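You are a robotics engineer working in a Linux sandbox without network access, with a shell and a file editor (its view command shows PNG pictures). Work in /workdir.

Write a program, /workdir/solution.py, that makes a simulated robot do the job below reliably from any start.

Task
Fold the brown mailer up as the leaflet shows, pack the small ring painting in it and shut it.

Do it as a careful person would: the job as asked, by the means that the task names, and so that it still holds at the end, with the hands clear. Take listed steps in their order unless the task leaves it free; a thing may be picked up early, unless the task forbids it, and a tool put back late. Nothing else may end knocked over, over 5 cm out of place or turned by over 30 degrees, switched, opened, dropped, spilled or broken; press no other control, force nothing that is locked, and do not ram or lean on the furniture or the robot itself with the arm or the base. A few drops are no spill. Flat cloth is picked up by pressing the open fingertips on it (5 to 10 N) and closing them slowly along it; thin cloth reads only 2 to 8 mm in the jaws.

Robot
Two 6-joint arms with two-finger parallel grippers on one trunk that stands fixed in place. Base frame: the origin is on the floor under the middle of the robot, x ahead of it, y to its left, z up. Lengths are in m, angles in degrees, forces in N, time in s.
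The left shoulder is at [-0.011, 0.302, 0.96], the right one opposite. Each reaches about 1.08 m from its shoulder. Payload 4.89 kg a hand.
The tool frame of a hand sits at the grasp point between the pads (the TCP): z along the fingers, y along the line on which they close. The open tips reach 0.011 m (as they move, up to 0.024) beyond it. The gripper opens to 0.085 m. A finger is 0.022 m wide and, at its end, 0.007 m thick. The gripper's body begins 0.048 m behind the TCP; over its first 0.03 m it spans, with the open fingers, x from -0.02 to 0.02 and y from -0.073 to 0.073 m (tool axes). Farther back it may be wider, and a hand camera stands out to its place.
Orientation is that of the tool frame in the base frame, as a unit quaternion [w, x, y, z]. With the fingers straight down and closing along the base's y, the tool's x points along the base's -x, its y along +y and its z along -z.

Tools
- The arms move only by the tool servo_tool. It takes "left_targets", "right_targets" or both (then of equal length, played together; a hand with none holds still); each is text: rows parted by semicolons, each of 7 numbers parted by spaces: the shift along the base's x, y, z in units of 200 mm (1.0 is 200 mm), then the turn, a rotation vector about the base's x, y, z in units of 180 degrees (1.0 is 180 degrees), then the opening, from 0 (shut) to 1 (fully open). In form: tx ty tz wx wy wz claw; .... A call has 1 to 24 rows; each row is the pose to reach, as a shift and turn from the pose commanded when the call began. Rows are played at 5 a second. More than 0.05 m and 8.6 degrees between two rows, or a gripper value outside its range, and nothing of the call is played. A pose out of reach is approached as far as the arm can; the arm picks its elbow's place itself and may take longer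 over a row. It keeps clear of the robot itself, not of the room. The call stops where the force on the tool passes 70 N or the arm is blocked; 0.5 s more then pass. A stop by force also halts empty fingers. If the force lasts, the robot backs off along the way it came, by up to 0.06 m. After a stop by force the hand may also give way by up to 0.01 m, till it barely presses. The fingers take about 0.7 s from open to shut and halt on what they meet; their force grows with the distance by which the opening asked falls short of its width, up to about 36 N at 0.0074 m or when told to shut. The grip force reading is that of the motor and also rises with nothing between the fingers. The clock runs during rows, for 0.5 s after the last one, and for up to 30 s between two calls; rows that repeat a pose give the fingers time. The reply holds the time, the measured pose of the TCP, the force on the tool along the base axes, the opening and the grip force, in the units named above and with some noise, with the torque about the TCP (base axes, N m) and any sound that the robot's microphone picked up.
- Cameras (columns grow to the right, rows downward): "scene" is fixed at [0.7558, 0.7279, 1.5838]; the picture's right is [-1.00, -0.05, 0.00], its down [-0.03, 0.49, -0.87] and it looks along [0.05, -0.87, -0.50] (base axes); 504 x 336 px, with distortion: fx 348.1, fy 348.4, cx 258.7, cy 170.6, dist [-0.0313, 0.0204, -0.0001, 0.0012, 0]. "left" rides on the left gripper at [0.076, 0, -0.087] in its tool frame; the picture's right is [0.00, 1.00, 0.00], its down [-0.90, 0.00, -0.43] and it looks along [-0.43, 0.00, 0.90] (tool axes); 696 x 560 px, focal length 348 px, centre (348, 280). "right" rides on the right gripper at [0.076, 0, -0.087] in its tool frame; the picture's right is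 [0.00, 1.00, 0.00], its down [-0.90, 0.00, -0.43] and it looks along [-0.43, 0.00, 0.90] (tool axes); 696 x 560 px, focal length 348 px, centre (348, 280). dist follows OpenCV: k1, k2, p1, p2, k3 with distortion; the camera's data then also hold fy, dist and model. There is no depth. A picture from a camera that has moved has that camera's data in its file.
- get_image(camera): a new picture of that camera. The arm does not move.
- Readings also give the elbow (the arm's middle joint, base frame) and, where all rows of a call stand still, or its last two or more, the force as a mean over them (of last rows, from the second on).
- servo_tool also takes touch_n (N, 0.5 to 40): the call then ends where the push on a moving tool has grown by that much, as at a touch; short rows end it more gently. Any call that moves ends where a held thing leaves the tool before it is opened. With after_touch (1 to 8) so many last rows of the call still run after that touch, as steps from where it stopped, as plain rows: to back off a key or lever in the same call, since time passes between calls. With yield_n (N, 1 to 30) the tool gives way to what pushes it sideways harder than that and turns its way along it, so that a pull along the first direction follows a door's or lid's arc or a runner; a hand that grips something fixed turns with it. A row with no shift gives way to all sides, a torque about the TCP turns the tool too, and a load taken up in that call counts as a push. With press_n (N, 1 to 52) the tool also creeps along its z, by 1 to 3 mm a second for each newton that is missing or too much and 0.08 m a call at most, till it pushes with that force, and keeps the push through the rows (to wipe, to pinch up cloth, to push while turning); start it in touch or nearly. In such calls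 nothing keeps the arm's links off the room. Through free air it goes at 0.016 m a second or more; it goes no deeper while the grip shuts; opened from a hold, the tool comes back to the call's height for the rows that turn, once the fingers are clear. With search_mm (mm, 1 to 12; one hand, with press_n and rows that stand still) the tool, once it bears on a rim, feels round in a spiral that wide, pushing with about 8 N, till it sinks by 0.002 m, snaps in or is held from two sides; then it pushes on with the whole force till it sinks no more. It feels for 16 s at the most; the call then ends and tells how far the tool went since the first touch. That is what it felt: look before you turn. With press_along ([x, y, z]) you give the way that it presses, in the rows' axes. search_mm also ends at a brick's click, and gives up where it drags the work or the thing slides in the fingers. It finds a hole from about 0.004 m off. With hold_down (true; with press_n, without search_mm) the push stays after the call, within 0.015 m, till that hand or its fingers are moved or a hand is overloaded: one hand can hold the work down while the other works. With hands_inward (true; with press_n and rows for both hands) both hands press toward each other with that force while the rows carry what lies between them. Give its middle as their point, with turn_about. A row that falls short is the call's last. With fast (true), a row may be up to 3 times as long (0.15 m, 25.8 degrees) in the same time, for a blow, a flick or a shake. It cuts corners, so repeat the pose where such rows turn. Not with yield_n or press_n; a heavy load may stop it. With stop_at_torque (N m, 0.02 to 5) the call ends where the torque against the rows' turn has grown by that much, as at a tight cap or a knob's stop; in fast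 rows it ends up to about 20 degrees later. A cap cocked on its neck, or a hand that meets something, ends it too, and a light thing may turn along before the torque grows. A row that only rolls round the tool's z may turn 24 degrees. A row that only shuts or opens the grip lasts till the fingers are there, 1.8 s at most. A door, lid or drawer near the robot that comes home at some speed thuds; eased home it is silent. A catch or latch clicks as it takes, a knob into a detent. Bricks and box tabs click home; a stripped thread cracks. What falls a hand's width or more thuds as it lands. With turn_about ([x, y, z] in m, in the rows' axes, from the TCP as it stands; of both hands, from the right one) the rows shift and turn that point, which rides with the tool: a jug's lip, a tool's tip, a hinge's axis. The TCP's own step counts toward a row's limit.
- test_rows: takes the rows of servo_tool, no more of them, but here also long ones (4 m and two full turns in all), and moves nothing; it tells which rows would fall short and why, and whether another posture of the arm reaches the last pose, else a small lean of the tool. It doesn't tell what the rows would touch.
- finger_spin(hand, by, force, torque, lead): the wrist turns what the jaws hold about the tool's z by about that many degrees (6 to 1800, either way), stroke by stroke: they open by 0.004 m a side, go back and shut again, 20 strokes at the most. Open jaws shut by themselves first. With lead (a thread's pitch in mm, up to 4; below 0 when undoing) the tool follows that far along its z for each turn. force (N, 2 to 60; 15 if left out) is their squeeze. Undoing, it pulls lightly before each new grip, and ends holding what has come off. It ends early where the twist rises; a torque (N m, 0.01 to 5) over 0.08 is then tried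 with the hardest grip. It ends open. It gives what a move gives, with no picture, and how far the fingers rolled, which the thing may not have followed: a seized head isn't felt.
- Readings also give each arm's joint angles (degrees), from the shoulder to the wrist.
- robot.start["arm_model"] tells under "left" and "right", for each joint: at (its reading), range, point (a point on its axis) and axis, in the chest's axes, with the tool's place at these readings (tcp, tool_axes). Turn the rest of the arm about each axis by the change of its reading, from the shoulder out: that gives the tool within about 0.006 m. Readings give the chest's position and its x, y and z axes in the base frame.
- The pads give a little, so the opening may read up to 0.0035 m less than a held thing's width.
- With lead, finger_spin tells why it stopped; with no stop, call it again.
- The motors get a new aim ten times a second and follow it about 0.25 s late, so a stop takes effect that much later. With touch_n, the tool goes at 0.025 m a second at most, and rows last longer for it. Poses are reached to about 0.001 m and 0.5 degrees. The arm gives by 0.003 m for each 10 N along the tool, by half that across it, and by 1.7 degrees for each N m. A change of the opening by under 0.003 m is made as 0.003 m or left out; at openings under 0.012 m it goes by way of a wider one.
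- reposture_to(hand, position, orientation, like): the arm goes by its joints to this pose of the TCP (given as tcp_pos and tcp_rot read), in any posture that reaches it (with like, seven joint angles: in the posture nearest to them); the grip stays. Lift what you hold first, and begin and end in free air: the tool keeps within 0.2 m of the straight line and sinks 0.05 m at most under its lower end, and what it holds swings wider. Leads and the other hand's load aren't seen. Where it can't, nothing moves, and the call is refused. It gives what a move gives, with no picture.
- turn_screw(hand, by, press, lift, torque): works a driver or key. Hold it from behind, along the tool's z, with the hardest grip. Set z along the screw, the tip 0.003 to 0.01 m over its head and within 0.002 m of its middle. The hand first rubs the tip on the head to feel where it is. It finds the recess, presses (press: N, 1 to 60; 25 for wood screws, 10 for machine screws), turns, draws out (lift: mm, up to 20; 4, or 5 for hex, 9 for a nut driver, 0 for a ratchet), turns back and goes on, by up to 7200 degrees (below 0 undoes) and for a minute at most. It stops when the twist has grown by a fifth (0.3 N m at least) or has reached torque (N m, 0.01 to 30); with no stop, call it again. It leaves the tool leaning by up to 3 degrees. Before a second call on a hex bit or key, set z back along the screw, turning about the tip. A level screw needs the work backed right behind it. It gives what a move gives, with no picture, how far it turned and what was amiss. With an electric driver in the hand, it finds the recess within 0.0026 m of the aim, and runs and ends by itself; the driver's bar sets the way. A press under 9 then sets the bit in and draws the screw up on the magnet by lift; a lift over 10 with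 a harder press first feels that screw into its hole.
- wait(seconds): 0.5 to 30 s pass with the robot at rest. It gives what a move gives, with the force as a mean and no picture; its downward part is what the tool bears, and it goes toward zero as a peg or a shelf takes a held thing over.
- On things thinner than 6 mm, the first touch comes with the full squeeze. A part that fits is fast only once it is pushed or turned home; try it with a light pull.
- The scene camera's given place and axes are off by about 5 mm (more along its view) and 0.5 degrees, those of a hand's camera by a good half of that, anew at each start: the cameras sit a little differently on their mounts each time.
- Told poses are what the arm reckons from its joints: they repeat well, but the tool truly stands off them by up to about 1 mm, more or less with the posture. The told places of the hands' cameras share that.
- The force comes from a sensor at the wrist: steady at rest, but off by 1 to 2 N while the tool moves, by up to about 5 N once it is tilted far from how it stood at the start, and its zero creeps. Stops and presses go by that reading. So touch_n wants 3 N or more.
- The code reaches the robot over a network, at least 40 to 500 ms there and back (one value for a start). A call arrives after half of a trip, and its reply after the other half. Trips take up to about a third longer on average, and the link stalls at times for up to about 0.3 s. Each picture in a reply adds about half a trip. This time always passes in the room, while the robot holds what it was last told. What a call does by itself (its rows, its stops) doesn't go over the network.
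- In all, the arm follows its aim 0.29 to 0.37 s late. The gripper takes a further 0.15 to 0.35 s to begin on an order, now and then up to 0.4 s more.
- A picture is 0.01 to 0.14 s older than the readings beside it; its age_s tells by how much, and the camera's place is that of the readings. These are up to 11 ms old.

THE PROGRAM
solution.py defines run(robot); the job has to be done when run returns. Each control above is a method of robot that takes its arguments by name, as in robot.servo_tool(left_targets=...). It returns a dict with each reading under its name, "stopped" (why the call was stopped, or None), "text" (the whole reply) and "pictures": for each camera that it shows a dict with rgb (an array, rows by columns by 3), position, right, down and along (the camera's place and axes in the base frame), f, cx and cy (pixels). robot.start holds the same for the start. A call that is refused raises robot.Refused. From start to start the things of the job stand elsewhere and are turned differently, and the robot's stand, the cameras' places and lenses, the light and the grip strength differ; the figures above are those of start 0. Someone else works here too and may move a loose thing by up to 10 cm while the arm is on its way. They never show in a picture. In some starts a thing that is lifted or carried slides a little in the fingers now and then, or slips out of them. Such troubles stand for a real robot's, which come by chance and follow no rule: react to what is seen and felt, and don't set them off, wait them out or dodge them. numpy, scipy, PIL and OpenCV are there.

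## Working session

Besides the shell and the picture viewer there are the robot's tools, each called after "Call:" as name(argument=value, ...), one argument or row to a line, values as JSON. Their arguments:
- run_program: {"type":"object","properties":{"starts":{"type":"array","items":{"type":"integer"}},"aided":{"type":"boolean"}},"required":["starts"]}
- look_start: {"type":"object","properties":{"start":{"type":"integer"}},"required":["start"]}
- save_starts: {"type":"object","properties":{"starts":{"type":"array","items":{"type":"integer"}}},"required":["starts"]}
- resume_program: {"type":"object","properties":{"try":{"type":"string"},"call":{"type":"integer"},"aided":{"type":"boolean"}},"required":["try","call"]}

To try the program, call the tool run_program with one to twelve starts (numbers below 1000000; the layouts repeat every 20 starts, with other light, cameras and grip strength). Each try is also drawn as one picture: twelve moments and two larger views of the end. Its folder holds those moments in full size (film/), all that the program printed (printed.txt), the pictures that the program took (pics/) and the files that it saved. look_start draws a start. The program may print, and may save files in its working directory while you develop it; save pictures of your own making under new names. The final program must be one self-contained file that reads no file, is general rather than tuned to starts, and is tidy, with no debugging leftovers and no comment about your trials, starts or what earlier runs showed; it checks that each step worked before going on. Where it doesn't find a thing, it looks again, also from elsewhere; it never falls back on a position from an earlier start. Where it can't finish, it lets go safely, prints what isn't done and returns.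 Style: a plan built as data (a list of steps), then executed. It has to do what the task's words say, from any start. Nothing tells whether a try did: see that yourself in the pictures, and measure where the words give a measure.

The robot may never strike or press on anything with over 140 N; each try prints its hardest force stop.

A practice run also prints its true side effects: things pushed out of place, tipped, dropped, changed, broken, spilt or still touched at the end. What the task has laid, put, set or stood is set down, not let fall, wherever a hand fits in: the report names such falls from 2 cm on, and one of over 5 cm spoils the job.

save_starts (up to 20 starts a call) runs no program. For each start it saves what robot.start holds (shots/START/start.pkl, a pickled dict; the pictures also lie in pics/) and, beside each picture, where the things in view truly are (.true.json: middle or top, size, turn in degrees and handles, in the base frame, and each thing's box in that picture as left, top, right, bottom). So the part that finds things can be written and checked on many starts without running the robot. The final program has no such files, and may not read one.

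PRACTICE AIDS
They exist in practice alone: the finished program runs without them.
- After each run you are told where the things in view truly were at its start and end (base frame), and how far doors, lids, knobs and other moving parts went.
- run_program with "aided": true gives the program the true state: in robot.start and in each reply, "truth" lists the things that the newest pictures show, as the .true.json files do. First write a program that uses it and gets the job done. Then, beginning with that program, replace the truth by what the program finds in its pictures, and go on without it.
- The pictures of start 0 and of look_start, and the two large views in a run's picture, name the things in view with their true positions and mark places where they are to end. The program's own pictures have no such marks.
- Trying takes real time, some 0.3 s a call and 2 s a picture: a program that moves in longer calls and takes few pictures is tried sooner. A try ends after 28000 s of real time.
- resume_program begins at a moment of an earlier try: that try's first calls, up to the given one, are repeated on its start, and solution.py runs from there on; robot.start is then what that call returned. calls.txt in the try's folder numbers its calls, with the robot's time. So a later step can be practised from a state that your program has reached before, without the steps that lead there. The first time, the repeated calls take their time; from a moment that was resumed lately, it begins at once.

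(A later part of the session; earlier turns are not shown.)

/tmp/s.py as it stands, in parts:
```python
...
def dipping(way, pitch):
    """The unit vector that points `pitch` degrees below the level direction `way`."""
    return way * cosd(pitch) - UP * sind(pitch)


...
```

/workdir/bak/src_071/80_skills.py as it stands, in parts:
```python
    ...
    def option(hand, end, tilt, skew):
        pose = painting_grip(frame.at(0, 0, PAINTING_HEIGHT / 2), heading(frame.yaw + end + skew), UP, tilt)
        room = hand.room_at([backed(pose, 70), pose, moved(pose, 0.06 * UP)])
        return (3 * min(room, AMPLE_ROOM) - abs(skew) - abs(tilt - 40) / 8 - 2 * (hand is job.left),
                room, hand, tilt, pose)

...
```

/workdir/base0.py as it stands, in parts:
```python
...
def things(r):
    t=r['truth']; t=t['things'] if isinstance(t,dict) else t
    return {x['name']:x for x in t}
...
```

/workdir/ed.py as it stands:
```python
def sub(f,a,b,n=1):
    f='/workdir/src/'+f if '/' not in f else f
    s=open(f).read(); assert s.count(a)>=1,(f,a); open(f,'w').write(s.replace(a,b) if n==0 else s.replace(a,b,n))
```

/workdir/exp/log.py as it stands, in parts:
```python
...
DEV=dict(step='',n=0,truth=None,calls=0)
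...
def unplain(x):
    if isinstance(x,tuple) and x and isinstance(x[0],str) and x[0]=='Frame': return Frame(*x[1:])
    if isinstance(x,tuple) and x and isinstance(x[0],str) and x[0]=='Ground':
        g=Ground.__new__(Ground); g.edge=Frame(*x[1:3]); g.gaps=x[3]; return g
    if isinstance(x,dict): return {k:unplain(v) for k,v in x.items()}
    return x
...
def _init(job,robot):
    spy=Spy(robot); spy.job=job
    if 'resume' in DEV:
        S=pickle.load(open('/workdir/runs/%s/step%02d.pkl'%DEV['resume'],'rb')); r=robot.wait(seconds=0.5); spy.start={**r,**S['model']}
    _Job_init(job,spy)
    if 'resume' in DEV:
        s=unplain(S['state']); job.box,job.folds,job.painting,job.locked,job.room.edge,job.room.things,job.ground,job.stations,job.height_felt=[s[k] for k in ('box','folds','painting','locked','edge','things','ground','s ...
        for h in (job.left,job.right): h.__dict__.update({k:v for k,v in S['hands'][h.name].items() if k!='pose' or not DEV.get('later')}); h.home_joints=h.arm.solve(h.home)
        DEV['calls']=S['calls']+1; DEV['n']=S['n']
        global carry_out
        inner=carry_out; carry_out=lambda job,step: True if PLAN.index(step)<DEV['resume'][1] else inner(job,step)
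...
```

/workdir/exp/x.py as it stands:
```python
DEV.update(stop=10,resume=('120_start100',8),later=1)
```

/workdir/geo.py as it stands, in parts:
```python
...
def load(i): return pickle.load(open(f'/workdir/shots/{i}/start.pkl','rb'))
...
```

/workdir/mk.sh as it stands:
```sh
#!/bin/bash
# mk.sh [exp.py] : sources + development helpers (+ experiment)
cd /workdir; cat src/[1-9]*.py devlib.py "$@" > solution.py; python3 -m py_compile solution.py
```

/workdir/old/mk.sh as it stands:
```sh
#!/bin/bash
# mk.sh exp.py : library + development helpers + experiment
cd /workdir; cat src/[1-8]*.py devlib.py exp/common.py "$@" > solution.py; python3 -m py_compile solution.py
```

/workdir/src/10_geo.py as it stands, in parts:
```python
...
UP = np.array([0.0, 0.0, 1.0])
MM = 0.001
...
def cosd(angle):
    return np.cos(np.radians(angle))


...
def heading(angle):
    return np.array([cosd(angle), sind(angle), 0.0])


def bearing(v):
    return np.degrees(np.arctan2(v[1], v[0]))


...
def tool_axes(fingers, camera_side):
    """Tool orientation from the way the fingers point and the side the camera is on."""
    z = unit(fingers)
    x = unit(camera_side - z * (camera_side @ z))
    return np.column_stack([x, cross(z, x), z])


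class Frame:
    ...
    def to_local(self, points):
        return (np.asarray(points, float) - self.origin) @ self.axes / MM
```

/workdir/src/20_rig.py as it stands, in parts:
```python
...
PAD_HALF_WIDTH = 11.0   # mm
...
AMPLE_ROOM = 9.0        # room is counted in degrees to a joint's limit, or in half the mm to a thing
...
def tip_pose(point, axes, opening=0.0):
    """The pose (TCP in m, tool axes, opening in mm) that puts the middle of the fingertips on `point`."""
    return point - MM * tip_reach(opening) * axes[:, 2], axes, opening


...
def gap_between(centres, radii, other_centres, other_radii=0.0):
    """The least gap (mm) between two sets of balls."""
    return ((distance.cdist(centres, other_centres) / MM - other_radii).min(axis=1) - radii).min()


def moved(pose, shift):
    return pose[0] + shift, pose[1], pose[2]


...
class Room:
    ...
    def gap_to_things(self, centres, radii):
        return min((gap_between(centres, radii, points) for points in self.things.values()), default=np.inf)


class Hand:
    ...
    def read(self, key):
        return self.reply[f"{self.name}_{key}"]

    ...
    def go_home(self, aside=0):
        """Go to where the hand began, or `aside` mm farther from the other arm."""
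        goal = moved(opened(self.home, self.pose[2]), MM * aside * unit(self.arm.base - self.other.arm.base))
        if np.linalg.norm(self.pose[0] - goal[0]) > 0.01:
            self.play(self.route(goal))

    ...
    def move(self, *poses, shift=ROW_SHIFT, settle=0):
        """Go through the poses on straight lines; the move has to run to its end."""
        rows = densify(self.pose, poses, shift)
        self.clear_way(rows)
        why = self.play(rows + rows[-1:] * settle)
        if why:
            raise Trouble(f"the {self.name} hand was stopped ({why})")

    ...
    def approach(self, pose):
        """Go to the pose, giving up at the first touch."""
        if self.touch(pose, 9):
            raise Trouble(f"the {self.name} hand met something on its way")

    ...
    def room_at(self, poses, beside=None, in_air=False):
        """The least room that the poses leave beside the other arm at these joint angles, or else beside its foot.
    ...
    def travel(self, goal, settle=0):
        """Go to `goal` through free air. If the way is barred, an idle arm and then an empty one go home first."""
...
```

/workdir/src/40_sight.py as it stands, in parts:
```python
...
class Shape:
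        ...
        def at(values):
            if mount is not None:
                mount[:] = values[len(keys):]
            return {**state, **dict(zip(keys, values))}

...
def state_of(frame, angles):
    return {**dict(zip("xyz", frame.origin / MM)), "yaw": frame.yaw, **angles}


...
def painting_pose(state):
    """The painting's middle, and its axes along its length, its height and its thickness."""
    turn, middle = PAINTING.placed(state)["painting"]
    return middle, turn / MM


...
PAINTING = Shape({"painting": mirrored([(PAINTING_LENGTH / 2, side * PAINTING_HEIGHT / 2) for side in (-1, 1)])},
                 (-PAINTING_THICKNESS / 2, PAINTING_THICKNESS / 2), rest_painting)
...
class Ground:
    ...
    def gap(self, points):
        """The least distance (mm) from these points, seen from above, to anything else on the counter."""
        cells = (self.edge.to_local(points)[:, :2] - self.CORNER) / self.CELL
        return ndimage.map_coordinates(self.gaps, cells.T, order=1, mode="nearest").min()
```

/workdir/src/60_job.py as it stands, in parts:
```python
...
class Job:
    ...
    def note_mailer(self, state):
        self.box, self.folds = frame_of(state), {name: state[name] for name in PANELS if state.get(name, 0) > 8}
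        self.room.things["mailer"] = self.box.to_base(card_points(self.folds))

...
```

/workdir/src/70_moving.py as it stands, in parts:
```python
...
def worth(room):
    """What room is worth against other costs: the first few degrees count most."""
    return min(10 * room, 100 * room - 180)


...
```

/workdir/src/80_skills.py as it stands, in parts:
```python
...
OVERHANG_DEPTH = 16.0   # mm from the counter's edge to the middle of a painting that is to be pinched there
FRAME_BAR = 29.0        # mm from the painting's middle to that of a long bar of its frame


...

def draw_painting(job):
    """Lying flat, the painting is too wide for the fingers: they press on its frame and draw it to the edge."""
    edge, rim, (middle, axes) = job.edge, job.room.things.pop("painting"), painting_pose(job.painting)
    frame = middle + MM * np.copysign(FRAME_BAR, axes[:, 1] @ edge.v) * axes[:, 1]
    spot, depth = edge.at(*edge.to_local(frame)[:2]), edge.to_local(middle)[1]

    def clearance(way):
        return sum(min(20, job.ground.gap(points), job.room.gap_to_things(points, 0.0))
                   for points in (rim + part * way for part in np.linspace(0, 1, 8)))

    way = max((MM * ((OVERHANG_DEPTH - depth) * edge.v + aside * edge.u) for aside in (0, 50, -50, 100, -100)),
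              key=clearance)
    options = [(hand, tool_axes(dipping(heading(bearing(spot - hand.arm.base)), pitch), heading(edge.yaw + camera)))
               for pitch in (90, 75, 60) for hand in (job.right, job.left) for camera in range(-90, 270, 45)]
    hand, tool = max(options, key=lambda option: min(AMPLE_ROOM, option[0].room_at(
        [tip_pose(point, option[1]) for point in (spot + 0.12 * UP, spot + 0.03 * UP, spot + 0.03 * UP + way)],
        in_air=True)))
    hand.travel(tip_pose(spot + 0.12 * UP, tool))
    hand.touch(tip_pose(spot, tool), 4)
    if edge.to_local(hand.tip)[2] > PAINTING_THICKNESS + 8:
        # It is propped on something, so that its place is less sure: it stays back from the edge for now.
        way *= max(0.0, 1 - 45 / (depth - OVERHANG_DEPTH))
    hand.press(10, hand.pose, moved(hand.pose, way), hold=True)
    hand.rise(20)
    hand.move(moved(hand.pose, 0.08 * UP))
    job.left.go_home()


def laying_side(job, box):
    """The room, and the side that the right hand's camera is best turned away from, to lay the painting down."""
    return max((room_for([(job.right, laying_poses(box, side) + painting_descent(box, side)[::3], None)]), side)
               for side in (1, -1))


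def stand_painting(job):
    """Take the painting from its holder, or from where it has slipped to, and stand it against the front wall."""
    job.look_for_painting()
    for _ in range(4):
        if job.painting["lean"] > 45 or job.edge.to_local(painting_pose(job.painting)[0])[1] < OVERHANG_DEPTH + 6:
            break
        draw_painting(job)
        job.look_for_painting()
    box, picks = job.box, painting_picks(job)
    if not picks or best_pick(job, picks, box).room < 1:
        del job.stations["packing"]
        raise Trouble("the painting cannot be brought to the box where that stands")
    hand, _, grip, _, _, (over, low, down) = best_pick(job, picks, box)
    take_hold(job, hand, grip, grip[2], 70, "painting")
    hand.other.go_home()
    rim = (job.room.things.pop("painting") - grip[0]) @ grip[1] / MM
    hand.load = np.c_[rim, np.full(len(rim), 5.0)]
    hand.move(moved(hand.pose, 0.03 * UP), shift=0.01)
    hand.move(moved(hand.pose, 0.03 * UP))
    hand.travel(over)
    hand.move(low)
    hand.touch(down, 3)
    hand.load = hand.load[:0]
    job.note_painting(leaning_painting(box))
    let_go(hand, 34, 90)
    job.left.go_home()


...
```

Call:
resume_program(
  try="120_start100",
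  call=216,
  aided=true,
)

```text
start 100: the program ran to its end; ended at 1006 s after 197 calls; force stops 0; side effects: art mini was dropped, not set down; picture: runs/121_start100/film.png
truly, at the start (base frame, m): brown mailer middle [0.853, -0.271, 0.913], turned 111.0 degrees; small ring painting middle [1.008, -0.072, 0.967], turned 85.0 degrees; brown mailer inside top [0.85, -0.272, 0.914], turned 111.0 degrees; brown mailer tuck flap middle [0.613, -0.362, 0.912], turned to 0.0 degrees (shut 90.0, open 0.0); brown mailer right lid wing middle [0.652, -0.239, 0.913], turned to 0.0 degrees (shut 90.0, open 0.0); brown mailer lid middle [0.69, -0.333, 0.913], turned to 0.0 degrees (shut 90.0, open 0.0); brown mailer left lid wing middle [0.725, -0.428, 0.913], turned to 0.0 degrees (shut 90.0, open 0.0); brown mailer right back ear middle [0.73, -0.192, 0.913], turned to -0.0 degrees (shut 90.0, open 0.0); brown mailer back wall middle [0.771, -0.302, 0.913], turned to -0.1 degrees (shut 90.0, open 0.0)
truly, at the end (base frame, m): brown mailer middle [0.727, -0.368, 0.912], turned -135.0 degrees; small ring painting middle [0.922, -0.022, 0.926], turned 53.0 degrees; brown mailer inside top [0.73, -0.371, 0.914], turned -135.0 degrees; brown mailer left lid wing middle [0.843, -0.342, 1.027], turned to -0.0 degrees (shut 90.0, open 0.0); brown mailer left wall top middle [0.79, -0.304, 0.965], turned to 94.6 degrees (shut 90.0, open 0.0); brown mailer left outer wall middle [0.793, -0.302, 0.939], turned to 89.5 degrees (shut 90.0, open 0.0); brown mailer tuck flap middle [0.773, -0.415, 1.108], turned to 0.0 degrees (shut 90.0, open 0.0); brown mailer left back ear middle [0.815, -0.329, 0.938], turned to 89.5 degrees (shut 90.0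, open 0.0); picture holder middle [1.007, -0.072, 0.928], turned 78.0 degrees; brown mailer lid middle [0.772, -0.413, 1.025], turned to -0.9 degrees (shut 90.0, open 0.0); brown mailer front wall middle [0.683, -0.325, 0.939], turned to 90.3 degrees (shut 90.0, open 0.0); brown mailer back wall middle [0.77, -0.412, 0.939], turned to 89.4 degrees (shut 90.0, open 0.0); brown mailer right wall top middle [0.663, -0.432, 0.965], turned to 94.0 degrees (shut 90.0, open 0.0); brown mailer right front ear middle [0.639, -0.408, 0.938], turned to 89.5 degrees (shut 90.0, open 0.0); brown mailer right lid wing middle [0.7, -0.485, 1.027], turned to 0.0 degrees (shut 90.0, open 0.0); brown mailer right inner wall middle [0.666, -0.429, 0.939], turned to 85.2 degrees (shut 90.0, open 0.0)
truly, parts that move: brown mailer tuck flap turns from 90 (shut) to 0 (open) degrees: 0 at the start, 0 to 0 on the way, 0 at the end; brown mailer right lid wing turns from 90 (shut) to 0 (open) degrees: 0 at the start, 0 to 0 on the way, 0 at the end; brown mailer lid turns from 90 (shut) to 0 (open) degrees: 0 at the start, -1.4 to 0.1 on the way, -0.9 at the end; brown mailer left lid wing turns from 90 (shut) to 0 (open) degrees: 0 at the start, 0 to 0.5 on the way, -0 at the end; brown mailer right back ear turns from 90 (shut) to 0 (open) degrees: -0 at the start, -7.1 to 140.3 on the way, 89.5 at the end; brown mailer back wall turns from 90 (shut) to 0 (open) degrees: -0.1 at the start, -0.1 to 141.2 on the way, 89.4 at the end; brown mailer left back ear turns from 90 (shut) to 0 (open) degrees: -0 at the start, -10.9 to 140.4 on the way, 89.5 at the end; brown mailer left outer wall turns from 90 (shut) to 0 (open) degrees: -0 at the start, -2.1 to 90.5 on the way, 89.5 at the end
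stand the painting in the box: the mailer is no longer where it was
stand the painting in the box: the painting cannot be brought to the box where that stands
stand the painting in the box: the painting cannot be brought to the box where that stands
stand the painting in the box: the painting cannot be brought to the box where that stands
stand the painting in the box: the painting cannot be brought to the box where that stands
Not done: stand the painting in the box; lay the painting flat; fold one wing of the lid in; fold the other wing in; fold the flap; shut the lid
```

```bash
cd /workdir && cut -c1-150 runs/121_start100/log.txt | grep -v "view_of\| pic " | head -42
```

```text
STEP 8 stand the painting in the box calls 191
  192 t544 r close_in/travel/send [  0.1 -60.9  79. ] w30.8 [-0.6 -0.2 -0.2]  
  AGREE 13%
PRINT stand the painting in the box: the mailer is no longer where it was
  194 t546 r withdraw/grip/send [  0.1 -60.8  82.2] w50.8 [-0.2  0.2  0.4]  
  195 t547 r withdraw/send [  0.3 -60.5 162.7] w50.8 [-0.  -0.6  0.4]  
  SEE 13% err [-31.   25.9  -0.2] y-80.0 moved [-55.  30.] y10 
  SEE 92% err [ 0.2 -0.  -0.2] y0.2 moved [-29.  61.] y90 
  PACKED None
  PAINT 66% lean -9 heel 0 err [-0.4  0.6  1. ] y-0.0 tilt 9
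  PAINT 46% lean 0 heel 0 err [ 1.9  1.3 -5.9] y0.2 tilt 9
  206 t570 l draw_painting/travel/send [-311.6   24.8  122.2] w0.0 [-0.8 -0.9  1.4]  
  207 t575 l draw_painting/touch/send [-312.5   24.7   30.7] w0.0 [-1.3 -0.6  1.7] stopped in row 3 (left hand): 
  208 t577 l draw_painting/press/send [-271.4   -7.9   25.6] w0.0 [-3.3  0.7  6. ]  
  209 t579 l rise/move/send [-270.3   -8.6   40.1] w0.0 [-1.3 -0.8  0.7]  
  210 t580 l draw_painting/move/send [-270.3   -8.4  120.6] w0.0 [-1.5 -0.5 -0.1]  
  211 t583 l draw_painting/go_home/send [  29.1 -429.9  279. ] w0.0 [ 0.   0.  -0.2]  
  PAINT 46% lean 0 heel 0 err [ 2.1  0.5 -5.9] y0.1 tilt 9
  216 t596 l draw_painting/travel/send [-312.4   24.9  122.3] w0.0 [-1.4 -0.8  0.3]  
  217 t602 l draw_painting/touch/send [-311.9   24.4   30.6] w0.0 [-1.8 -0.8  2.1] stopped in row 3 (left hand): 
  218 t604 l draw_painting/press/send [-270.3   -8.    25.5] w0.0 [-3.   0.2  4.6]  
  219 t606 l rise/move/send [-269.5   -8.3   39.3] w0.0 [-1.3 -0.8  0.4]  
  220 t607 l draw_painting/move/send [-270.3   -8.9  119.4] w0.0 [-1.4 -0.6  0.2]  
  221 t612 l draw_painting/go_home/send [  29.2 -429.9  278.8] w0.0 [-0.  -0.4 -0.5]  
  PAINT 46% lean 0 heel 0 err [ 2.1  0.6 -5.9] y0.0 tilt 9
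  226 t625 l draw_painting/travel/send [-311.8   25.   122.7] w0.0 [-1.2 -1.2 -0.1]  
  227 t630 l draw_painting/touch/send [-312.5   24.2   30.9] w0.0 [-1.3 -1.4  2.1] stopped in row 3 (left hand): 
  228 t632 l draw_painting/press/send [-270.9   -8.5   25.7] w0.0 [-2.9  0.8  5.8]  
  229 t634 l rise/move/send [-270.7   -8.7   38.9] w0.0 [-1.2 -0.9  0.6]  
  230 t636 l draw_painting/move/send [-270.2   -9.3  119.5] w0.0 [-1.2 -0.8  0.7]  
  231 t640 l draw_painting/go_home/send [  29.6 -429.9  278.1] w0.0 [ 0.6 -0.6 -0.2]  
  PAINT 47% lean 0 heel 0 err [ 2.1  1.2 -5.9] y0.0 tilt 9
  236 t653 l draw_painting/travel/send [-311.3   23.9  121.4] w0.0 [-0.6 -0.9  0.5]  
  237 t658 l draw_painting/touch/send [-311.5   23.9   30.6] w0.0 [-1.5 -0.8  1.4] stopped in row 3 (left hand): 
  238 t660 l draw_painting/press/send [-271.1   -8.1   25.5] w0.0 [-3.8  0.4  6.2]  
  239 t661 l rise/move/send [-270.3   -8.8   39.6] w0.0 [-1.2 -1.1  0.5]  
  240 t663 l draw_painting/move/send [-270.2   -8.6  119.9] w0.0 [-1.6 -0.6 -0.4]  
  241 t667 l draw_painting/go_home/send [  29.7 -429.4  278.7] w0.0 [ 0.3 -0.7  0.1]  
  PAINT 46% lean 0 heel 0 err [ 1.9  1.2 -5.9] y-0.0 tilt 9
PRINT stand the painting in the box: the painting cannot be brought to the box where that stands
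  SEE 95% err [-0.2 -0.5 -0.2] y0.0 moved [-0. -0.] y-0 
  PACKED None
```

```bash
cd /workdir && cat > e1.py <<'EOF'
from ed import *
s=open('src/80_skills.py').read(); a=s.index('def draw_painting'); b=s.index('def laying_side')
s=s[:a]+'''def painting_pushes(job):
    """Ways to push the lying painting toward the edge by one of its sides: merit, hand and poses of each."""
    edge, rim = job.edge, PAINTING.rim(job.painting)[0]
    along, depth, _ = edge.to_local(painting_pose(job.painting)[0])
    for quarter, pitch, hand, camera in itertools.product(range(4), (90, 75, 60, 45), (job.right, job.left), (1, -1)):
        way = heading(job.painting["yaw"] + 90 * quarter)
        length = min(LONGEST_PUSH, (depth - OVERHANG_DEPTH) / max(-way @ edge.v, 0.01))
        axes = tool_axes(dipping(heading(bearing(edge.at(along, depth) - hand.arm.base)), pitch), camera * way)
        behind = PAINTING_SIZE[quarter % 2] / 2 + PAD_HALF_WIDTH + 10 * max(0.0, -axes[:, 2] @ way)
        low = 6 + 7 * cosd(pitch)
        tips = np.array([edge.at(along, depth, height) + MM * (ahead - behind) * way for ahead, height in
                         ((-20, 90), (-20, low), (length, low), (length - 10, low), (length - 10, 120))])
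        poses = [tip_pose(tip, axes, 40.0 if pitch == 90 else 0.0) for tip in tips]
        room = min(AMPLE_ROOM, hand.room_at(poses), hand.room_at([moved(pose, 0.025 * UP) for pose in poses], in_air=True))
        there = rim + MM * length * way
        gaps = job.ground.gap(tips[1:2]) - poses[1][2] / 2, job.ground.gap(there), job.room.gap_to_things(there, 0.0)
        yield worth(room) - 80 * way @ edge.v + pitch / 2 + 4 * np.minimum(gaps, 20).sum(), hand, poses


def push_painting(job):
    """Lying flat, the painting is too wide for the fingers, so they push it on till it overhangs the edge."""
    del job.room.things["painting"]
    _, hand, (above, behind, end, *away) = max(painting_pushes(job), key=lambda option: option[0])
    hand.travel(above)
    hand.approach(behind)
    hand.move(end, shift=0.012)
    hand.move(*away)
    job.left.go_home()


def needs_push(job):
    """The painting lies flat, clear of the box, and does not overhang yet."""
    return (job.painting["lean"] < 45 and job.edge.to_local(painting_pose(job.painting)[0])[1] > OVERHANG_DEPTH + 6
            and gap_between(job.room.things["painting"], 0.0, job.room.things["mailer"]) > 15)


'''+s[b:]
open('src/80_skills.py','w').write(s)
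sub('src/80_skills.py','''FRAME_BAR = 29.0        # mm from the painting's middle to that of a long bar of its frame
''','''LONGEST_PUSH = 110.0    # mm that a painting is pushed between two looks
''')
sub('src/80_skills.py','''    for _ in range(4):
        if job.painting["lean"] > 45 or job.edge.to_local(painting_pose(job.painting)[0])[1] < OVERHANG_DEPTH + 6:
            break
        draw_painting(job)
''','''    for _ in range(5):
        if not needs_push(job):
            break
        push_painting(job)
''')
sub('src/80_skills.py','''        room = min(AMPLE_ROOM, hand.room_at(poses), hand.room_at([moved(pose, 0.025 * UP) for pose in poses], in_air=True))
''','''        raised = [moved(pose, 0.025 * UP) for pose in poses]
        room = min(AMPLE_ROOM, hand.room_at(poses), hand.room_at(raised, in_air=True))
''')
sub('exp/log.py',"        DEV['calls']=S['calls']+1;","        if DEV.get('later'): q=unplain(pickle.load(open('/workdir/runs/%s/p%03d.pkl'%(DEV['resume'][0],DEV['later']),'rb'))['state']); job.stations=q['stations']; job.note_mailer(state_of(q['box'],q['folds'])); job.room.things.pop('painting')\n        DEV['calls']=S['calls']+1;")
EOF
python3 e1.py; echo "DEV.update(stop=10,resume=('120_start100',8),later=33);TRIES=3" > exp/x.py; ./mk.sh exp/log.py exp/x.py
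```

```text
(no output)
```

Call:
resume_program(
  try="120_start100",
  call=216,
  aided=true,
)

```text
start 100: the program ran to its end; ended at 727 s after 81 calls; force stops 0; side effects: none; picture: runs/122_start100/film.png
truly, at the start (base frame, m): brown mailer middle [0.853, -0.271, 0.913], turned 111.0 degrees; small ring painting middle [1.008, -0.072, 0.967], turned 85.0 degrees; brown mailer inside top [0.85, -0.272, 0.914], turned 111.0 degrees; brown mailer tuck flap middle [0.613, -0.362, 0.912], turned to 0.0 degrees (shut 90.0, open 0.0); brown mailer right lid wing middle [0.652, -0.239, 0.913], turned to 0.0 degrees (shut 90.0, open 0.0); brown mailer lid middle [0.69, -0.333, 0.913], turned to 0.0 degrees (shut 90.0, open 0.0); brown mailer left lid wing middle [0.725, -0.428, 0.913], turned to 0.0 degrees (shut 90.0, open 0.0); brown mailer right back ear middle [0.73, -0.192, 0.913], turned to -0.0 degrees (shut 90.0, open 0.0); brown mailer back wall middle [0.771, -0.302, 0.913], turned to -0.1 degrees (shut 90.0, open 0.0)
truly, at the end (base frame, m): brown mailer middle [0.804, -0.252, 0.912], turned -165.0 degrees; small ring painting middle [0.808, -0.263, 0.922], turned -165.0 degrees; brown mailer inside top [0.805, -0.256, 0.914], turned -165.0 degrees; brown mailer tuck flap middle [0.822, -0.318, 1.108], turned to 0.0 degrees (shut 90.0, open 0.0); brown mailer right lid wing middle [0.724, -0.341, 1.027], turned to 0.0 degrees (shut 90.0, open 0.0); brown mailer lid middle [0.821, -0.315, 1.025], turned to -1.4 degrees (shut 90.0, open 0.0); brown mailer right wall top middle [0.717, -0.276, 0.965], turned to 94.0 degrees (shut 90.0, open 0.0); brown mailer left lid wing middle [0.919, -0.288, 1.027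], turned to -0.0 degrees (shut 90.0, open 0.0); brown mailer front wall middle [0.788, -0.193, 0.939], turned to 90.0 degrees (shut 90.0, open 0.0); brown mailer right inner wall middle [0.721, -0.275, 0.939], turned to 85.2 degrees (shut 90.0, open 0.0); brown mailer right outer wall middle [0.714, -0.277, 0.939], turned to 89.5 degrees (shut 90.0, open 0.0); brown mailer left wall top middle [0.891, -0.229, 0.965], turned to 94.6 degrees (shut 90.0, open 0.0); brown mailer back wall middle [0.821, -0.312, 0.939], turned to 89.1 degrees (shut 90.0, open 0.0); brown mailer left inner wall middle [0.888, -0.23, 0.939], turned to 84.6 degrees (shut 90.0, open 0.0); brown mailer left outer wall middle [0.895, -0.228, 0.939], turned to 89.5 degrees (shut 90.0, open 0.0)
truly, parts that move: brown mailer tuck flap turns from 90 (shut) to 0 (open) degrees: 0 at the start, 0 to 0 on the way, 0 at the end; brown mailer right lid wing turns from 90 (shut) to 0 (open) degrees: 0 at the start, 0 to 0 on the way, 0 at the end; brown mailer lid turns from 90 (shut) to 0 (open) degrees: 0 at the start, -3.2 to 0 on the way, -1.4 at the end; brown mailer left lid wing turns from 90 (shut) to 0 (open) degrees: 0 at the start, 0 to 0 on the way, -0 at the end; brown mailer right back ear turns from 90 (shut) to 0 (open) degrees: -0 at the start, -0 to -0 on the way, -0 at the end; brown mailer back wall turns from 90 (shut) to 0 (open) degrees: -0.1 at the start, -0.1 to 89.4 on the way, 89.1 at the end; brown mailer left wall top turns from 90 (shut) to 0 (open) degrees: 94.6 at the start, 94.6 to 94.6 on the way, 94.6 at the end; brown mailer right wall top turns from 90 (shut) to 0 (open) degrees: 94 at the start, 94 to 94 on the way, 94 at the end
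stand the painting in the box: the painting cannot be brought to the box where that stands
The mailer is folded, packed and shut.
```

```bash
cd /workdir && cut -c1-130 runs/122_start100/log.txt | grep -v "view_of\| pic \|go_home" | head -34; echo "DEV.update(stop=10,resume=('120_start213',8),later=31);TRIES=4" > exp/x.py; ./mk.sh exp/log.py exp/x.py
```

```text
STEP 8 stand the painting in the box calls 191
  PAINT 66% lean -9 heel 0 err [-0.1  0.5  0.9] y0.0 tilt 9
  PAINT 46% lean 0 heel 0 err [ 1.8  1.3 -5.9] y0.2 tilt 9
  200 t555 l push_painting/travel/send [-401.7  -20.4   90.3] w0.0 [-1.4 -0.8  0.6]  
  201 t559 l approach/touch/send [-402.   -19.8    9.6] w0.0 [-1.3 -0.9  0.7]  
  202 t562 l push_painting/move/send [-273.1    1.     9.1] w0.0 [-1.6 -0.5  0.1]  
  203 t564 l push_painting/move/send [-283.6   -1.2  119.3] w0.0 [-1.7 -1.  -0.2]  
  PAINT 67% lean 0 heel 0 err [0.2 0.5 1.1] y0.2 tilt 0
  PAINT 80% lean 0 heel 0 err [0.5 0.6 1.1] y0.2 tilt 0
  213 t591 l push_painting/travel/send [-227.6  108.1   89.4] w0.0 [-1.9 -0.8  1.3]  
  214 t595 l approach/touch/send [-227.8  107.8   10.8] w0.0 [-2.  -0.8  1.8]  
  215 t598 l push_painting/move/send [-187.   -15.7   11.5] w0.0 [-2.4  1.3  5.1]  
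  216 t600 l push_painting/move/send [-190.8   -6.1  119.4] w0.0 [-2.4 -0.6  1.3]  
  PAINT 40% lean 0 heel 0 err [0.3 0.7 1.1] y-0.5 tilt 0
  PAINT 40% lean 0 heel 0 err [0.7 0.5 1.1] y-0.5 tilt 0
PRINT stand the painting in the box: the painting cannot be brought to the box where that stands
  SEE 94% err [-0.2 -0.   0.6] y0.1 moved [0. 0.] y0 
  PACKED None
  228 t632 r close_in/travel/send [  0.  -61.4  79.7] w30.8 [-0.1  0.4  0.4]  
  229 t635 r approach/touch/send [ -0.2 -61.4  24.8] w30.8 [-0.4 -0.1  1.1]  
  230 t638 r shut_on/grip/send [ -0.1 -61.4  24.3] w2.8 [-0.4 -0.2  1. ]  
  231 t640 r stroke/move/send [-90.1  18.   24.7] w2.8 [ 0.2 -0.1  0.4]  
  232 t642 r let_go/grip/send [  0.3 -61.   25.3] w30.8 [-0.2  0.   0.4]  
  233 t643 r let_go/move/send [  0.4 -60.9  79.2] w30.8 [-0.1  0.1  0.5]  
  SEE 88% err [-0.4 -0.2  0.6] y-0.2 moved [ 0. -0.] y-0 
  PAINT 45% lean 0 heel 0 err [ 0.9 -0.4  1.1] y0.1 tilt 0
  240 t658 l close_in/travel/send [  -5.1 -303.5    2. ] w49.9 [-1.7 -1.   5.3]  
  241 t662 l approach/touch/send [ -21.6 -234.4    8.3] w49.9 [-1.9 -1.2  6.5]  
  242 t664 l shut_on/grip/send [ -22.3 -231.4    8.3] w16.8 [-1.9 -1.   6.6]  
  244 t669 l stand_painting/move/send [ -22.5 -231.1   37.8] w16.8 [-2.3 -0.3  5.8]  
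  245 t670 l stand_painting/move/send [ -21.9 -231.9   67.8] w16.8 [-2.  -0.5  5.9]  
  246 t676 l stand_painting/travel/send [  40.7 -126.6  167.7] w16.8 [-1.8 -1.7 -0.1]  
  247 t680 l stand_painting/travel/send [ 38.  -34.8 146.5] w16.8 [-1.8 -1.2 -0.9]  
  248 t681 l stand_painting/move/send [ 38.2 -54.4  98.5] w16.8 [-1.7 -1.1 -0.1]  
```

Call:
resume_program(
  try="120_start213",
  call=206,
  aided=true,
)

```text
start 213: the program ran to its end; ended at 605 s after 67 calls; force stops 0; side effects: art holder was pushed out of place; picture: runs/123_start213/film.png
truly, at the start (base frame, m): brown mailer middle [0.849, -0.273, 0.913], turned 97.0 degrees; small ring painting middle [1.049, -0.051, 0.967], turned 98.0 degrees; brown mailer inside top [0.845, -0.273, 0.914], turned 97.0 degrees; brown mailer tuck flap middle [0.594, -0.306, 0.912], turned to 0.0 degrees (shut 90.0, open 0.0); brown mailer lid middle [0.676, -0.296, 0.913], turned to 0.0 degrees (shut 90.0, open 0.0); brown mailer right lid wing middle [0.661, -0.195, 0.913], turned to 0.0 degrees (shut 90.0, open 0.0); brown mailer left lid wing middle [0.687, -0.396, 0.913], turned to 0.0 degrees (shut 90.0, open 0.0); brown mailer back wall middle [0.761, -0.284, 0.913], turned to -0.1 degrees (shut 90.0, open 0.0); brown mailer right back ear middle [0.748, -0.168, 0.913], turned to -0.0 degrees (shut 90.0, open 0.0); brown mailer left back ear middle [0.778, -0.4, 0.913], turned to -0.0 degrees (shut 90.0, open 0.0)
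truly, at the end (base frame, m): 
truly, parts that move: brown mailer tuck flap turns from 90 (shut) to 0 (open) degrees: 0 at the start, 0 to 0 on the way, 0 at the end; brown mailer lid turns from 90 (shut) to 0 (open) degrees: 0 at the start, -1.5 to 0.1 on the way, -0.9 at the end; brown mailer right lid wing turns from 90 (shut) to 0 (open) degrees: 0 at the start, 0 to 0 on the way, 0 at the end; brown mailer left lid wing turns from 90 (shut) to 0 (open) degrees: 0 at the start, 0 to 0.4 on the way, 0.1 at the end; brown mailer back wall turns from 90 (shut) to 0 (open) degrees: -0.1 at the start, -0.1 to 141.2 on the way, 89.4 at the end; brown mailer right back ear turns from 90 (shut) to 0 (open) degrees: -0 at the start, -7.3 to 140.7 on the way, 89.5 at the end; brown mailer left back ear turns from 90 (shut) to 0 (open) degrees: -0 at the start, -11 to 139.9 on the way, 89.5 at the end; brown mailer left outer wall turns from 90 (shut) to 0 (open) degrees: -0 at the start, -2.1 to 90.5 on the way, 89.5 at the end
stand the painting in the box: the painting cannot be brought to the box where that stands
stand the painting in the box: the right arm finds no way to where it is needed
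stand the painting in the box: the mailer is not to be seen
stand the painting in the box: the mailer is not to be seen
Not done: stand the painting in the box; lay the painting flat; fold one wing of the lid in; fold the other wing in; fold the flap; shut the lid
```

```bash
cd /workdir && cat runs/123_start213/log.txt | tail -80 && cat runs/123_start213/printed.txt | tail -30 && ls runs/123_start213 && cat mk.sh
```

```text
  192 t505 r shut_on/grip/send [  0.  -61.6  24.4] w2.7 [0.5 0.1 1.2]  
  193 t508 r stroke/move/send [220.7  56.4  24.2] w2.7 [0.6 0.2 1. ]  
  194 t510 r let_go/grip/send [ -0.1 -61.3  24.8] w30.9 [0.2 0.1 0.7]  
  195 t511 r let_go/move/send [ -0.1 -61.5  79.9] w30.9 [0.4 0.3 0.5]  
  196 t514 r view_of/travel/send [ -0.1 -39.6 365. ] w85.2 [ 0.4 -0.   0.5]  
 pic 31 look 
  SEE 93% err [ 0.3 -0.3  0.2] y-0.1 moved [-0. -1.] y-0 
  198 t517 r view_of/travel/send [-319.8  -93.3  241.6] w85.2 [0.6 0.2 2. ]  
 pic 32 look_for_painting 
  200 t520 r view_of/travel/send [-212.8   47.9  242.2] w85.2 [ 0.6 -0.8  0.4]  
 pic 33 look_for_painting 
  PAINT 76% lean 0 heel 0 err [ 0.6 -0.4  0.7] y0.5 tilt 180
  202 t525 r push_painting/travel/send [-264.8  -15.3   90. ] w0.0 [ 0.1 -0.4  1.2]  
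  203 t529 r approach/touch/send [-264.9  -15.3   10.7] w0.0 [0.1 0.2 1.1]  
  204 t532 r push_painting/move/send [-382.2   40.    11.1] w0.0 [ 1.3 -0.1  2. ]  
  205 t533 r push_painting/move/send [-373.8   36.1  119.9] w0.0 [0.6 0.1 1.6]  
  206 t535 r view_of/travel/send [-282.8  -42.   257.4] w84.9 [0.4 0.1 1.1]  
 pic 34 look_for_painting 
  208 t537 r view_of/travel/send [-258.5    1.6  257.3] w84.9 [-0.1 -0.   0.5]  
 pic 35 look_for_painting 
  PAINT 71% lean 0 heel 0
  210 t542 r view_of/travel/send [-339.1  -28.3  232.1] w84.9 [0.6 0.5 1.2]  
 pic 36 look_for_painting 
  212 t544 r view_of/travel/send [-302.2   36.9  232.3] w84.9 [ 0.3 -0.3  1. ]  
 pic 37 look_for_painting 
  PAINT 60% lean 0 heel 0
  214 t551 r push_painting/travel/send [-408.3  141.4   90.1] w0.0 [0.2 0.1 1.3] the right forearm leant on something, up to 32 N: 
  215 t555 r approach/touch/send [-407.7  141.2   10.4] w0.0 [0.3 0.  1.6] the right forearm leant on something, up to 12 N: 
  216 t558 r push_painting/move/send [-466.1   25.2   11.2] w0.0 [0.4 1.1 1.1]  
  217 t560 r push_painting/move/send [-461.2   33.4  119.4] w0.0 [0.2 0.4 0.8]  
  218 t563 r view_of/travel/send [-339.   -28.8  232.5] w85.2 [0.2 0.5 1.1]  
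 pic 38 look_for_painting 
  220 t565 r view_of/travel/send [-301.7   36.6  232.4] w85.2 [ 0.1 -0.2  0.9]  
 pic 39 look_for_painting 
  PAINT 63% lean 0 heel 0
  222 t570 r view_of/travel/send [-385.5  -80.9  232.2] w85.2 [0.6 0.5 0.8]  
 pic 40 look_for_painting 
  224 t571 r view_of/travel/send [-371.4  -45.9  232.6] w85.2 [ 0.4 -0.6  0.7]  
 pic 41 look_for_painting 
  PAINT 51% lean 0 heel 0
  226 t575 l travel/go_home/send [-290.1 -731.8  286.1] w20.1 [0.1 0.  0.1]  
  227 t578 r travel/go_home/send [  72.7 -229.4  290.3] w85.2 [0.3 0.  0.5]  
PRINT stand the painting in the box: the right arm finds no way to where it is needed
  228 t580 r withdraw/grip/send [  72.3 -229.1  290.4] w85.2 [0.2 0.1 0.5]  
  229 t581 r withdraw/send [  72.4 -229.2  370.1] w85.2 [0.3 0.3 0.5]  
  230 t583 r view_of/travel/send [ -0.7 -39.2 365.3] w85.2 [-0.1 -0.1  0.8]  
 pic 42 look 
  SEE 35%  moved [ 97. 131.] y-18 
  SEE 10%  moved [ 55. 156.] y-80 
  232 t586 r view_of/travel/send [ 39.7 -23.  365.6] w85.2 [0.4 0.1 0.6]  
 pic 43 look 
  SEE 31%  moved [ 81. 136.] y-18 
  SEE 28%  moved [111. 163.] y78 
  234 t590 r view_of/travel/send [-40.9 -22.9 364.8] w85.2 [0.7 0.3 0.7]  
 pic 44 look 
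  SEE 17%  moved [ 92. 114.] y16 
  SEE 25%  moved [ 73. 169.] y61 
  236 t593 r view_of/travel/send [   0.5 -167.6  459.6] w85.2 [0.3 0.7 1.5]  
 pic 45 look 
  SEE 15%  moved [ 58. 139.] y-66 
  SEE 36%  moved [117. 157.] y72 
PRINT stand the painting in the box: the mailer is not to be seen
  238 t595 r view_of/travel/send [ -0.5 -39.5 365.5] w85.2 [ 0.4 -0.2  1. ]  
 pic 46 look 
  SEE 10%  moved [ 92. 139.] y-26 
  SEE 10%  moved [ 59. 162.] y-78 
  240 t598 r view_of/travel/send [ 40.1 -22.3 365.1] w85.2 [0.2 0.4 0.6]  
 pic 47 look 
  SEE 28%  moved [111. 163.] y78 
  SEE 27%  moved [111. 163.] y78 
  242 t602 r view_of/travel/send [-40.7 -23.2 365.3] w85.2 [0.4 0.3 0.6]  
 pic 48 look 
  SEE 10%  moved [ 94. 122.] y20 
  SEE 23%  moved [ 74. 169.] y61 
  244 t605 r view_of/travel/send [   0.3 -168.   459.2] w85.2 [0.2 0.8 0.9]  
 pic 49 look 
  SEE 13%  moved [ 79. 134.] y-42 
  SEE 39%  moved [117. 157.] y72 
PRINT stand the painting in the box: the mailer is not to be seen
PRINT Not done: stand the painting in the box; lay the painting flat; fold one wing of the lid in; fold the other wing in; fold the flap; shut the lid
stand the painting in the box: the painting cannot be brought to the box where that stands
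stand the painting in the box: the right arm finds no way to where it is needed
stand the painting in the box: the mailer is not to be seen
stand the painting in the box: the mailer is not to be seen
Not done: stand the painting in the box; lay the painting flat; fold one wing of the lid in; fold the other wing in; fold the flap; shut the lid
calls.txt
film
film.png
log.txt
p026.pkl
p027.pkl
p028.pkl
p029.pkl
p030.pkl
p031.pkl
p032.pkl
p033.pkl
p034.pkl
p035.pkl
p036.pkl
p037.pkl
p038.pkl
p039.pkl
p040.pkl
p041.pkl
p042.pkl
p043.pkl
p044.pkl
p045.pkl
p046.pkl
p047.pkl
p048.pkl
p049.pkl
pics
printed.txt
solution.py
step08.pkl
#!/bin/bash
# mk.sh [exp.py] : sources + development helpers (+ experiment)
cd /workdir; cat src/[1-9]*.py devlib.py "$@" > solution.py; python3 -m py_compile solution.py
```

```bash
cd /workdir && mkdir -p bak && cp -r src bak/src_123 && wc -l src/* && cat src/90_plan.py
```

```text
  104 src/10_geo.py
  380 src/20_rig.py
   96 src/30_model.py
  437 src/40_sight.py
  194 src/50_poses.py
  104 src/60_job.py
  309 src/70_moving.py
  272 src/80_skills.py
  112 src/90_plan.py
 2008 total


# ---------------------------------------------------------------- checks

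def surveyed(job, _):
    return "painting" in job.room.things


def overhanging(job, _):
    job.look()
    return job.height_felt and job.edge.to_local(job.box.to_base(BLANK_MIDDLE))[1] < WORK_DEPTH + 30


def creased(job, folds):
    """The picture shows these panels at about these angles."""
    job.look(folds)
    return all(abs(job.folds.get(name, 0) - angle) < 20 for name, angle in folds.items())


def locked(job, folds):
    """The wall's tabs have clicked into the floor, and the picture shows the box so."""
    job.look(folds)
    return folds.keys() <= job.locked.keys()


def painting_inside(job, _):
    state = find_packed(job.look(), job.box)
    if state:
        job.note_painting(state)
    return state is not None


def painting_flat(job, _):
    return painting_inside(job, _) and job.painting["lean"] < 45


def lid_down(job, folds):
    """From above a lid that stands ajar looks shut, so the camera also looks across it from behind."""
    if not creased(job, folds):
        return False
    view = job.view_of(job.box.at(0, 0, WALL), job.box.yaw - job.edge.yaw + 135, 380, (42, 54))
    shut, ajar = (MAILER.mask(view, state_of(job.box, {**job.folds, "lid": lid})) for lid in (88, 80))
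    strip = ajar > cv2.dilate(shut, np.ones((3, 3), np.uint8))
    return card_evidence(view, job.edge)[strip].sum() <= 0.4 * strip.sum()


# ---------------------------------------------------------------- the plan

# The mailer is brought to the step's `station`; `folds` are the angles that its panels have once the step is done.
Step = namedtuple("Step", "name station action arguments check folds", defaults=({},))

PLAN = [
    Step("find the mailer and the painting", None, survey, (), surveyed),
    Step("draw the blank to the counter's edge", None, drag_blank, (), overhanging),
    Step("fold the front wall up", folding_station, fold_wall, ("front",), creased, {"front": 82.0}),
    Step("fold the back wall up", folding_station, fold_wall, ("back",), creased, {"back": 80.0}),
    Step("fold the first two ears in", folding_station, fold_ears, (1,), creased, ears(1)),
    Step("fold the other two ears in", turned_station, fold_ears, (-1,), creased, ears(-1)),
    Step("roll the first side wall over and lock it", turned_station, roll_side, (-1,), locked, side_wall(-1)),
    Step("roll the other side wall over and lock it", folding_station, roll_side, (1,), locked, side_wall(1)),
    Step("stand the painting in the box", packing_station, stand_painting, (), painting_inside),
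    Step("lay the painting flat", None, lay_painting, (), painting_flat),
    Step("fold one wing of the lid in", closing_station, fold_wing, (1,), creased, {("wing", 1): 84.0}),
    Step("fold the other wing in", closing_station, fold_wing, (-1,), creased, {("wing", -1): 84.0}),
    Step("fold the flap", closing_station, fold_flap, (), creased, {"flap": 55.0}),
    Step("shut the lid", closing_station, shut_lid, (), lid_down, {"lid": 90.0, "flap": 90.0}),
]
TRIES = 5


def withdraw(job):
    """The hands that are at work set down what they carry, let go and draw back; the left one clears the view."""
    for hand in (job.left, job.right):
        if hand.busy:
            hand.pose = hand.measured(hand.pose[2])
            if len(hand.load):
                hand.touch(moved(hand.pose, -0.25 * UP), 5)
                hand.load = hand.load[:0]
            hand.grip(min(FULL_OPEN, hand.width + 20))
            hand.play(densify(hand.pose, [backed(hand.pose, 80)]))
            hand.busy = False
    if job.edge and job.edge.to_local(job.left.pose[0])[1] > 0:
        job.left.go_home()


def carry_out(job, step):
    """Do the step and see that it worked, trying again if it did not; tell whether it is done."""
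    for attempt in range(TRIES):
        job.wary = attempt == 0
        try:
            withdraw(job)
            if attempt and step.check(job, step.folds):
                return True
            if step.station:
                bring(job, step.station(job))
            step.action(job, *step.arguments)
            if step.check(job, step.folds):
                return True
            print(f"{step.name}: it has not worked")
        except (Trouble, ValueError, job.robot.Refused) as trouble:
            print(f"{step.name}: {trouble}")
    return False


def run(robot):
    job = Job(robot)
    for number, step in enumerate(PLAN):
        if not carry_out(job, step):
            withdraw(job)
            print("Not done: " + "; ".join(left.name for left in PLAN[number:]))
            return
    print("The mailer is folded, packed and shut.")
```

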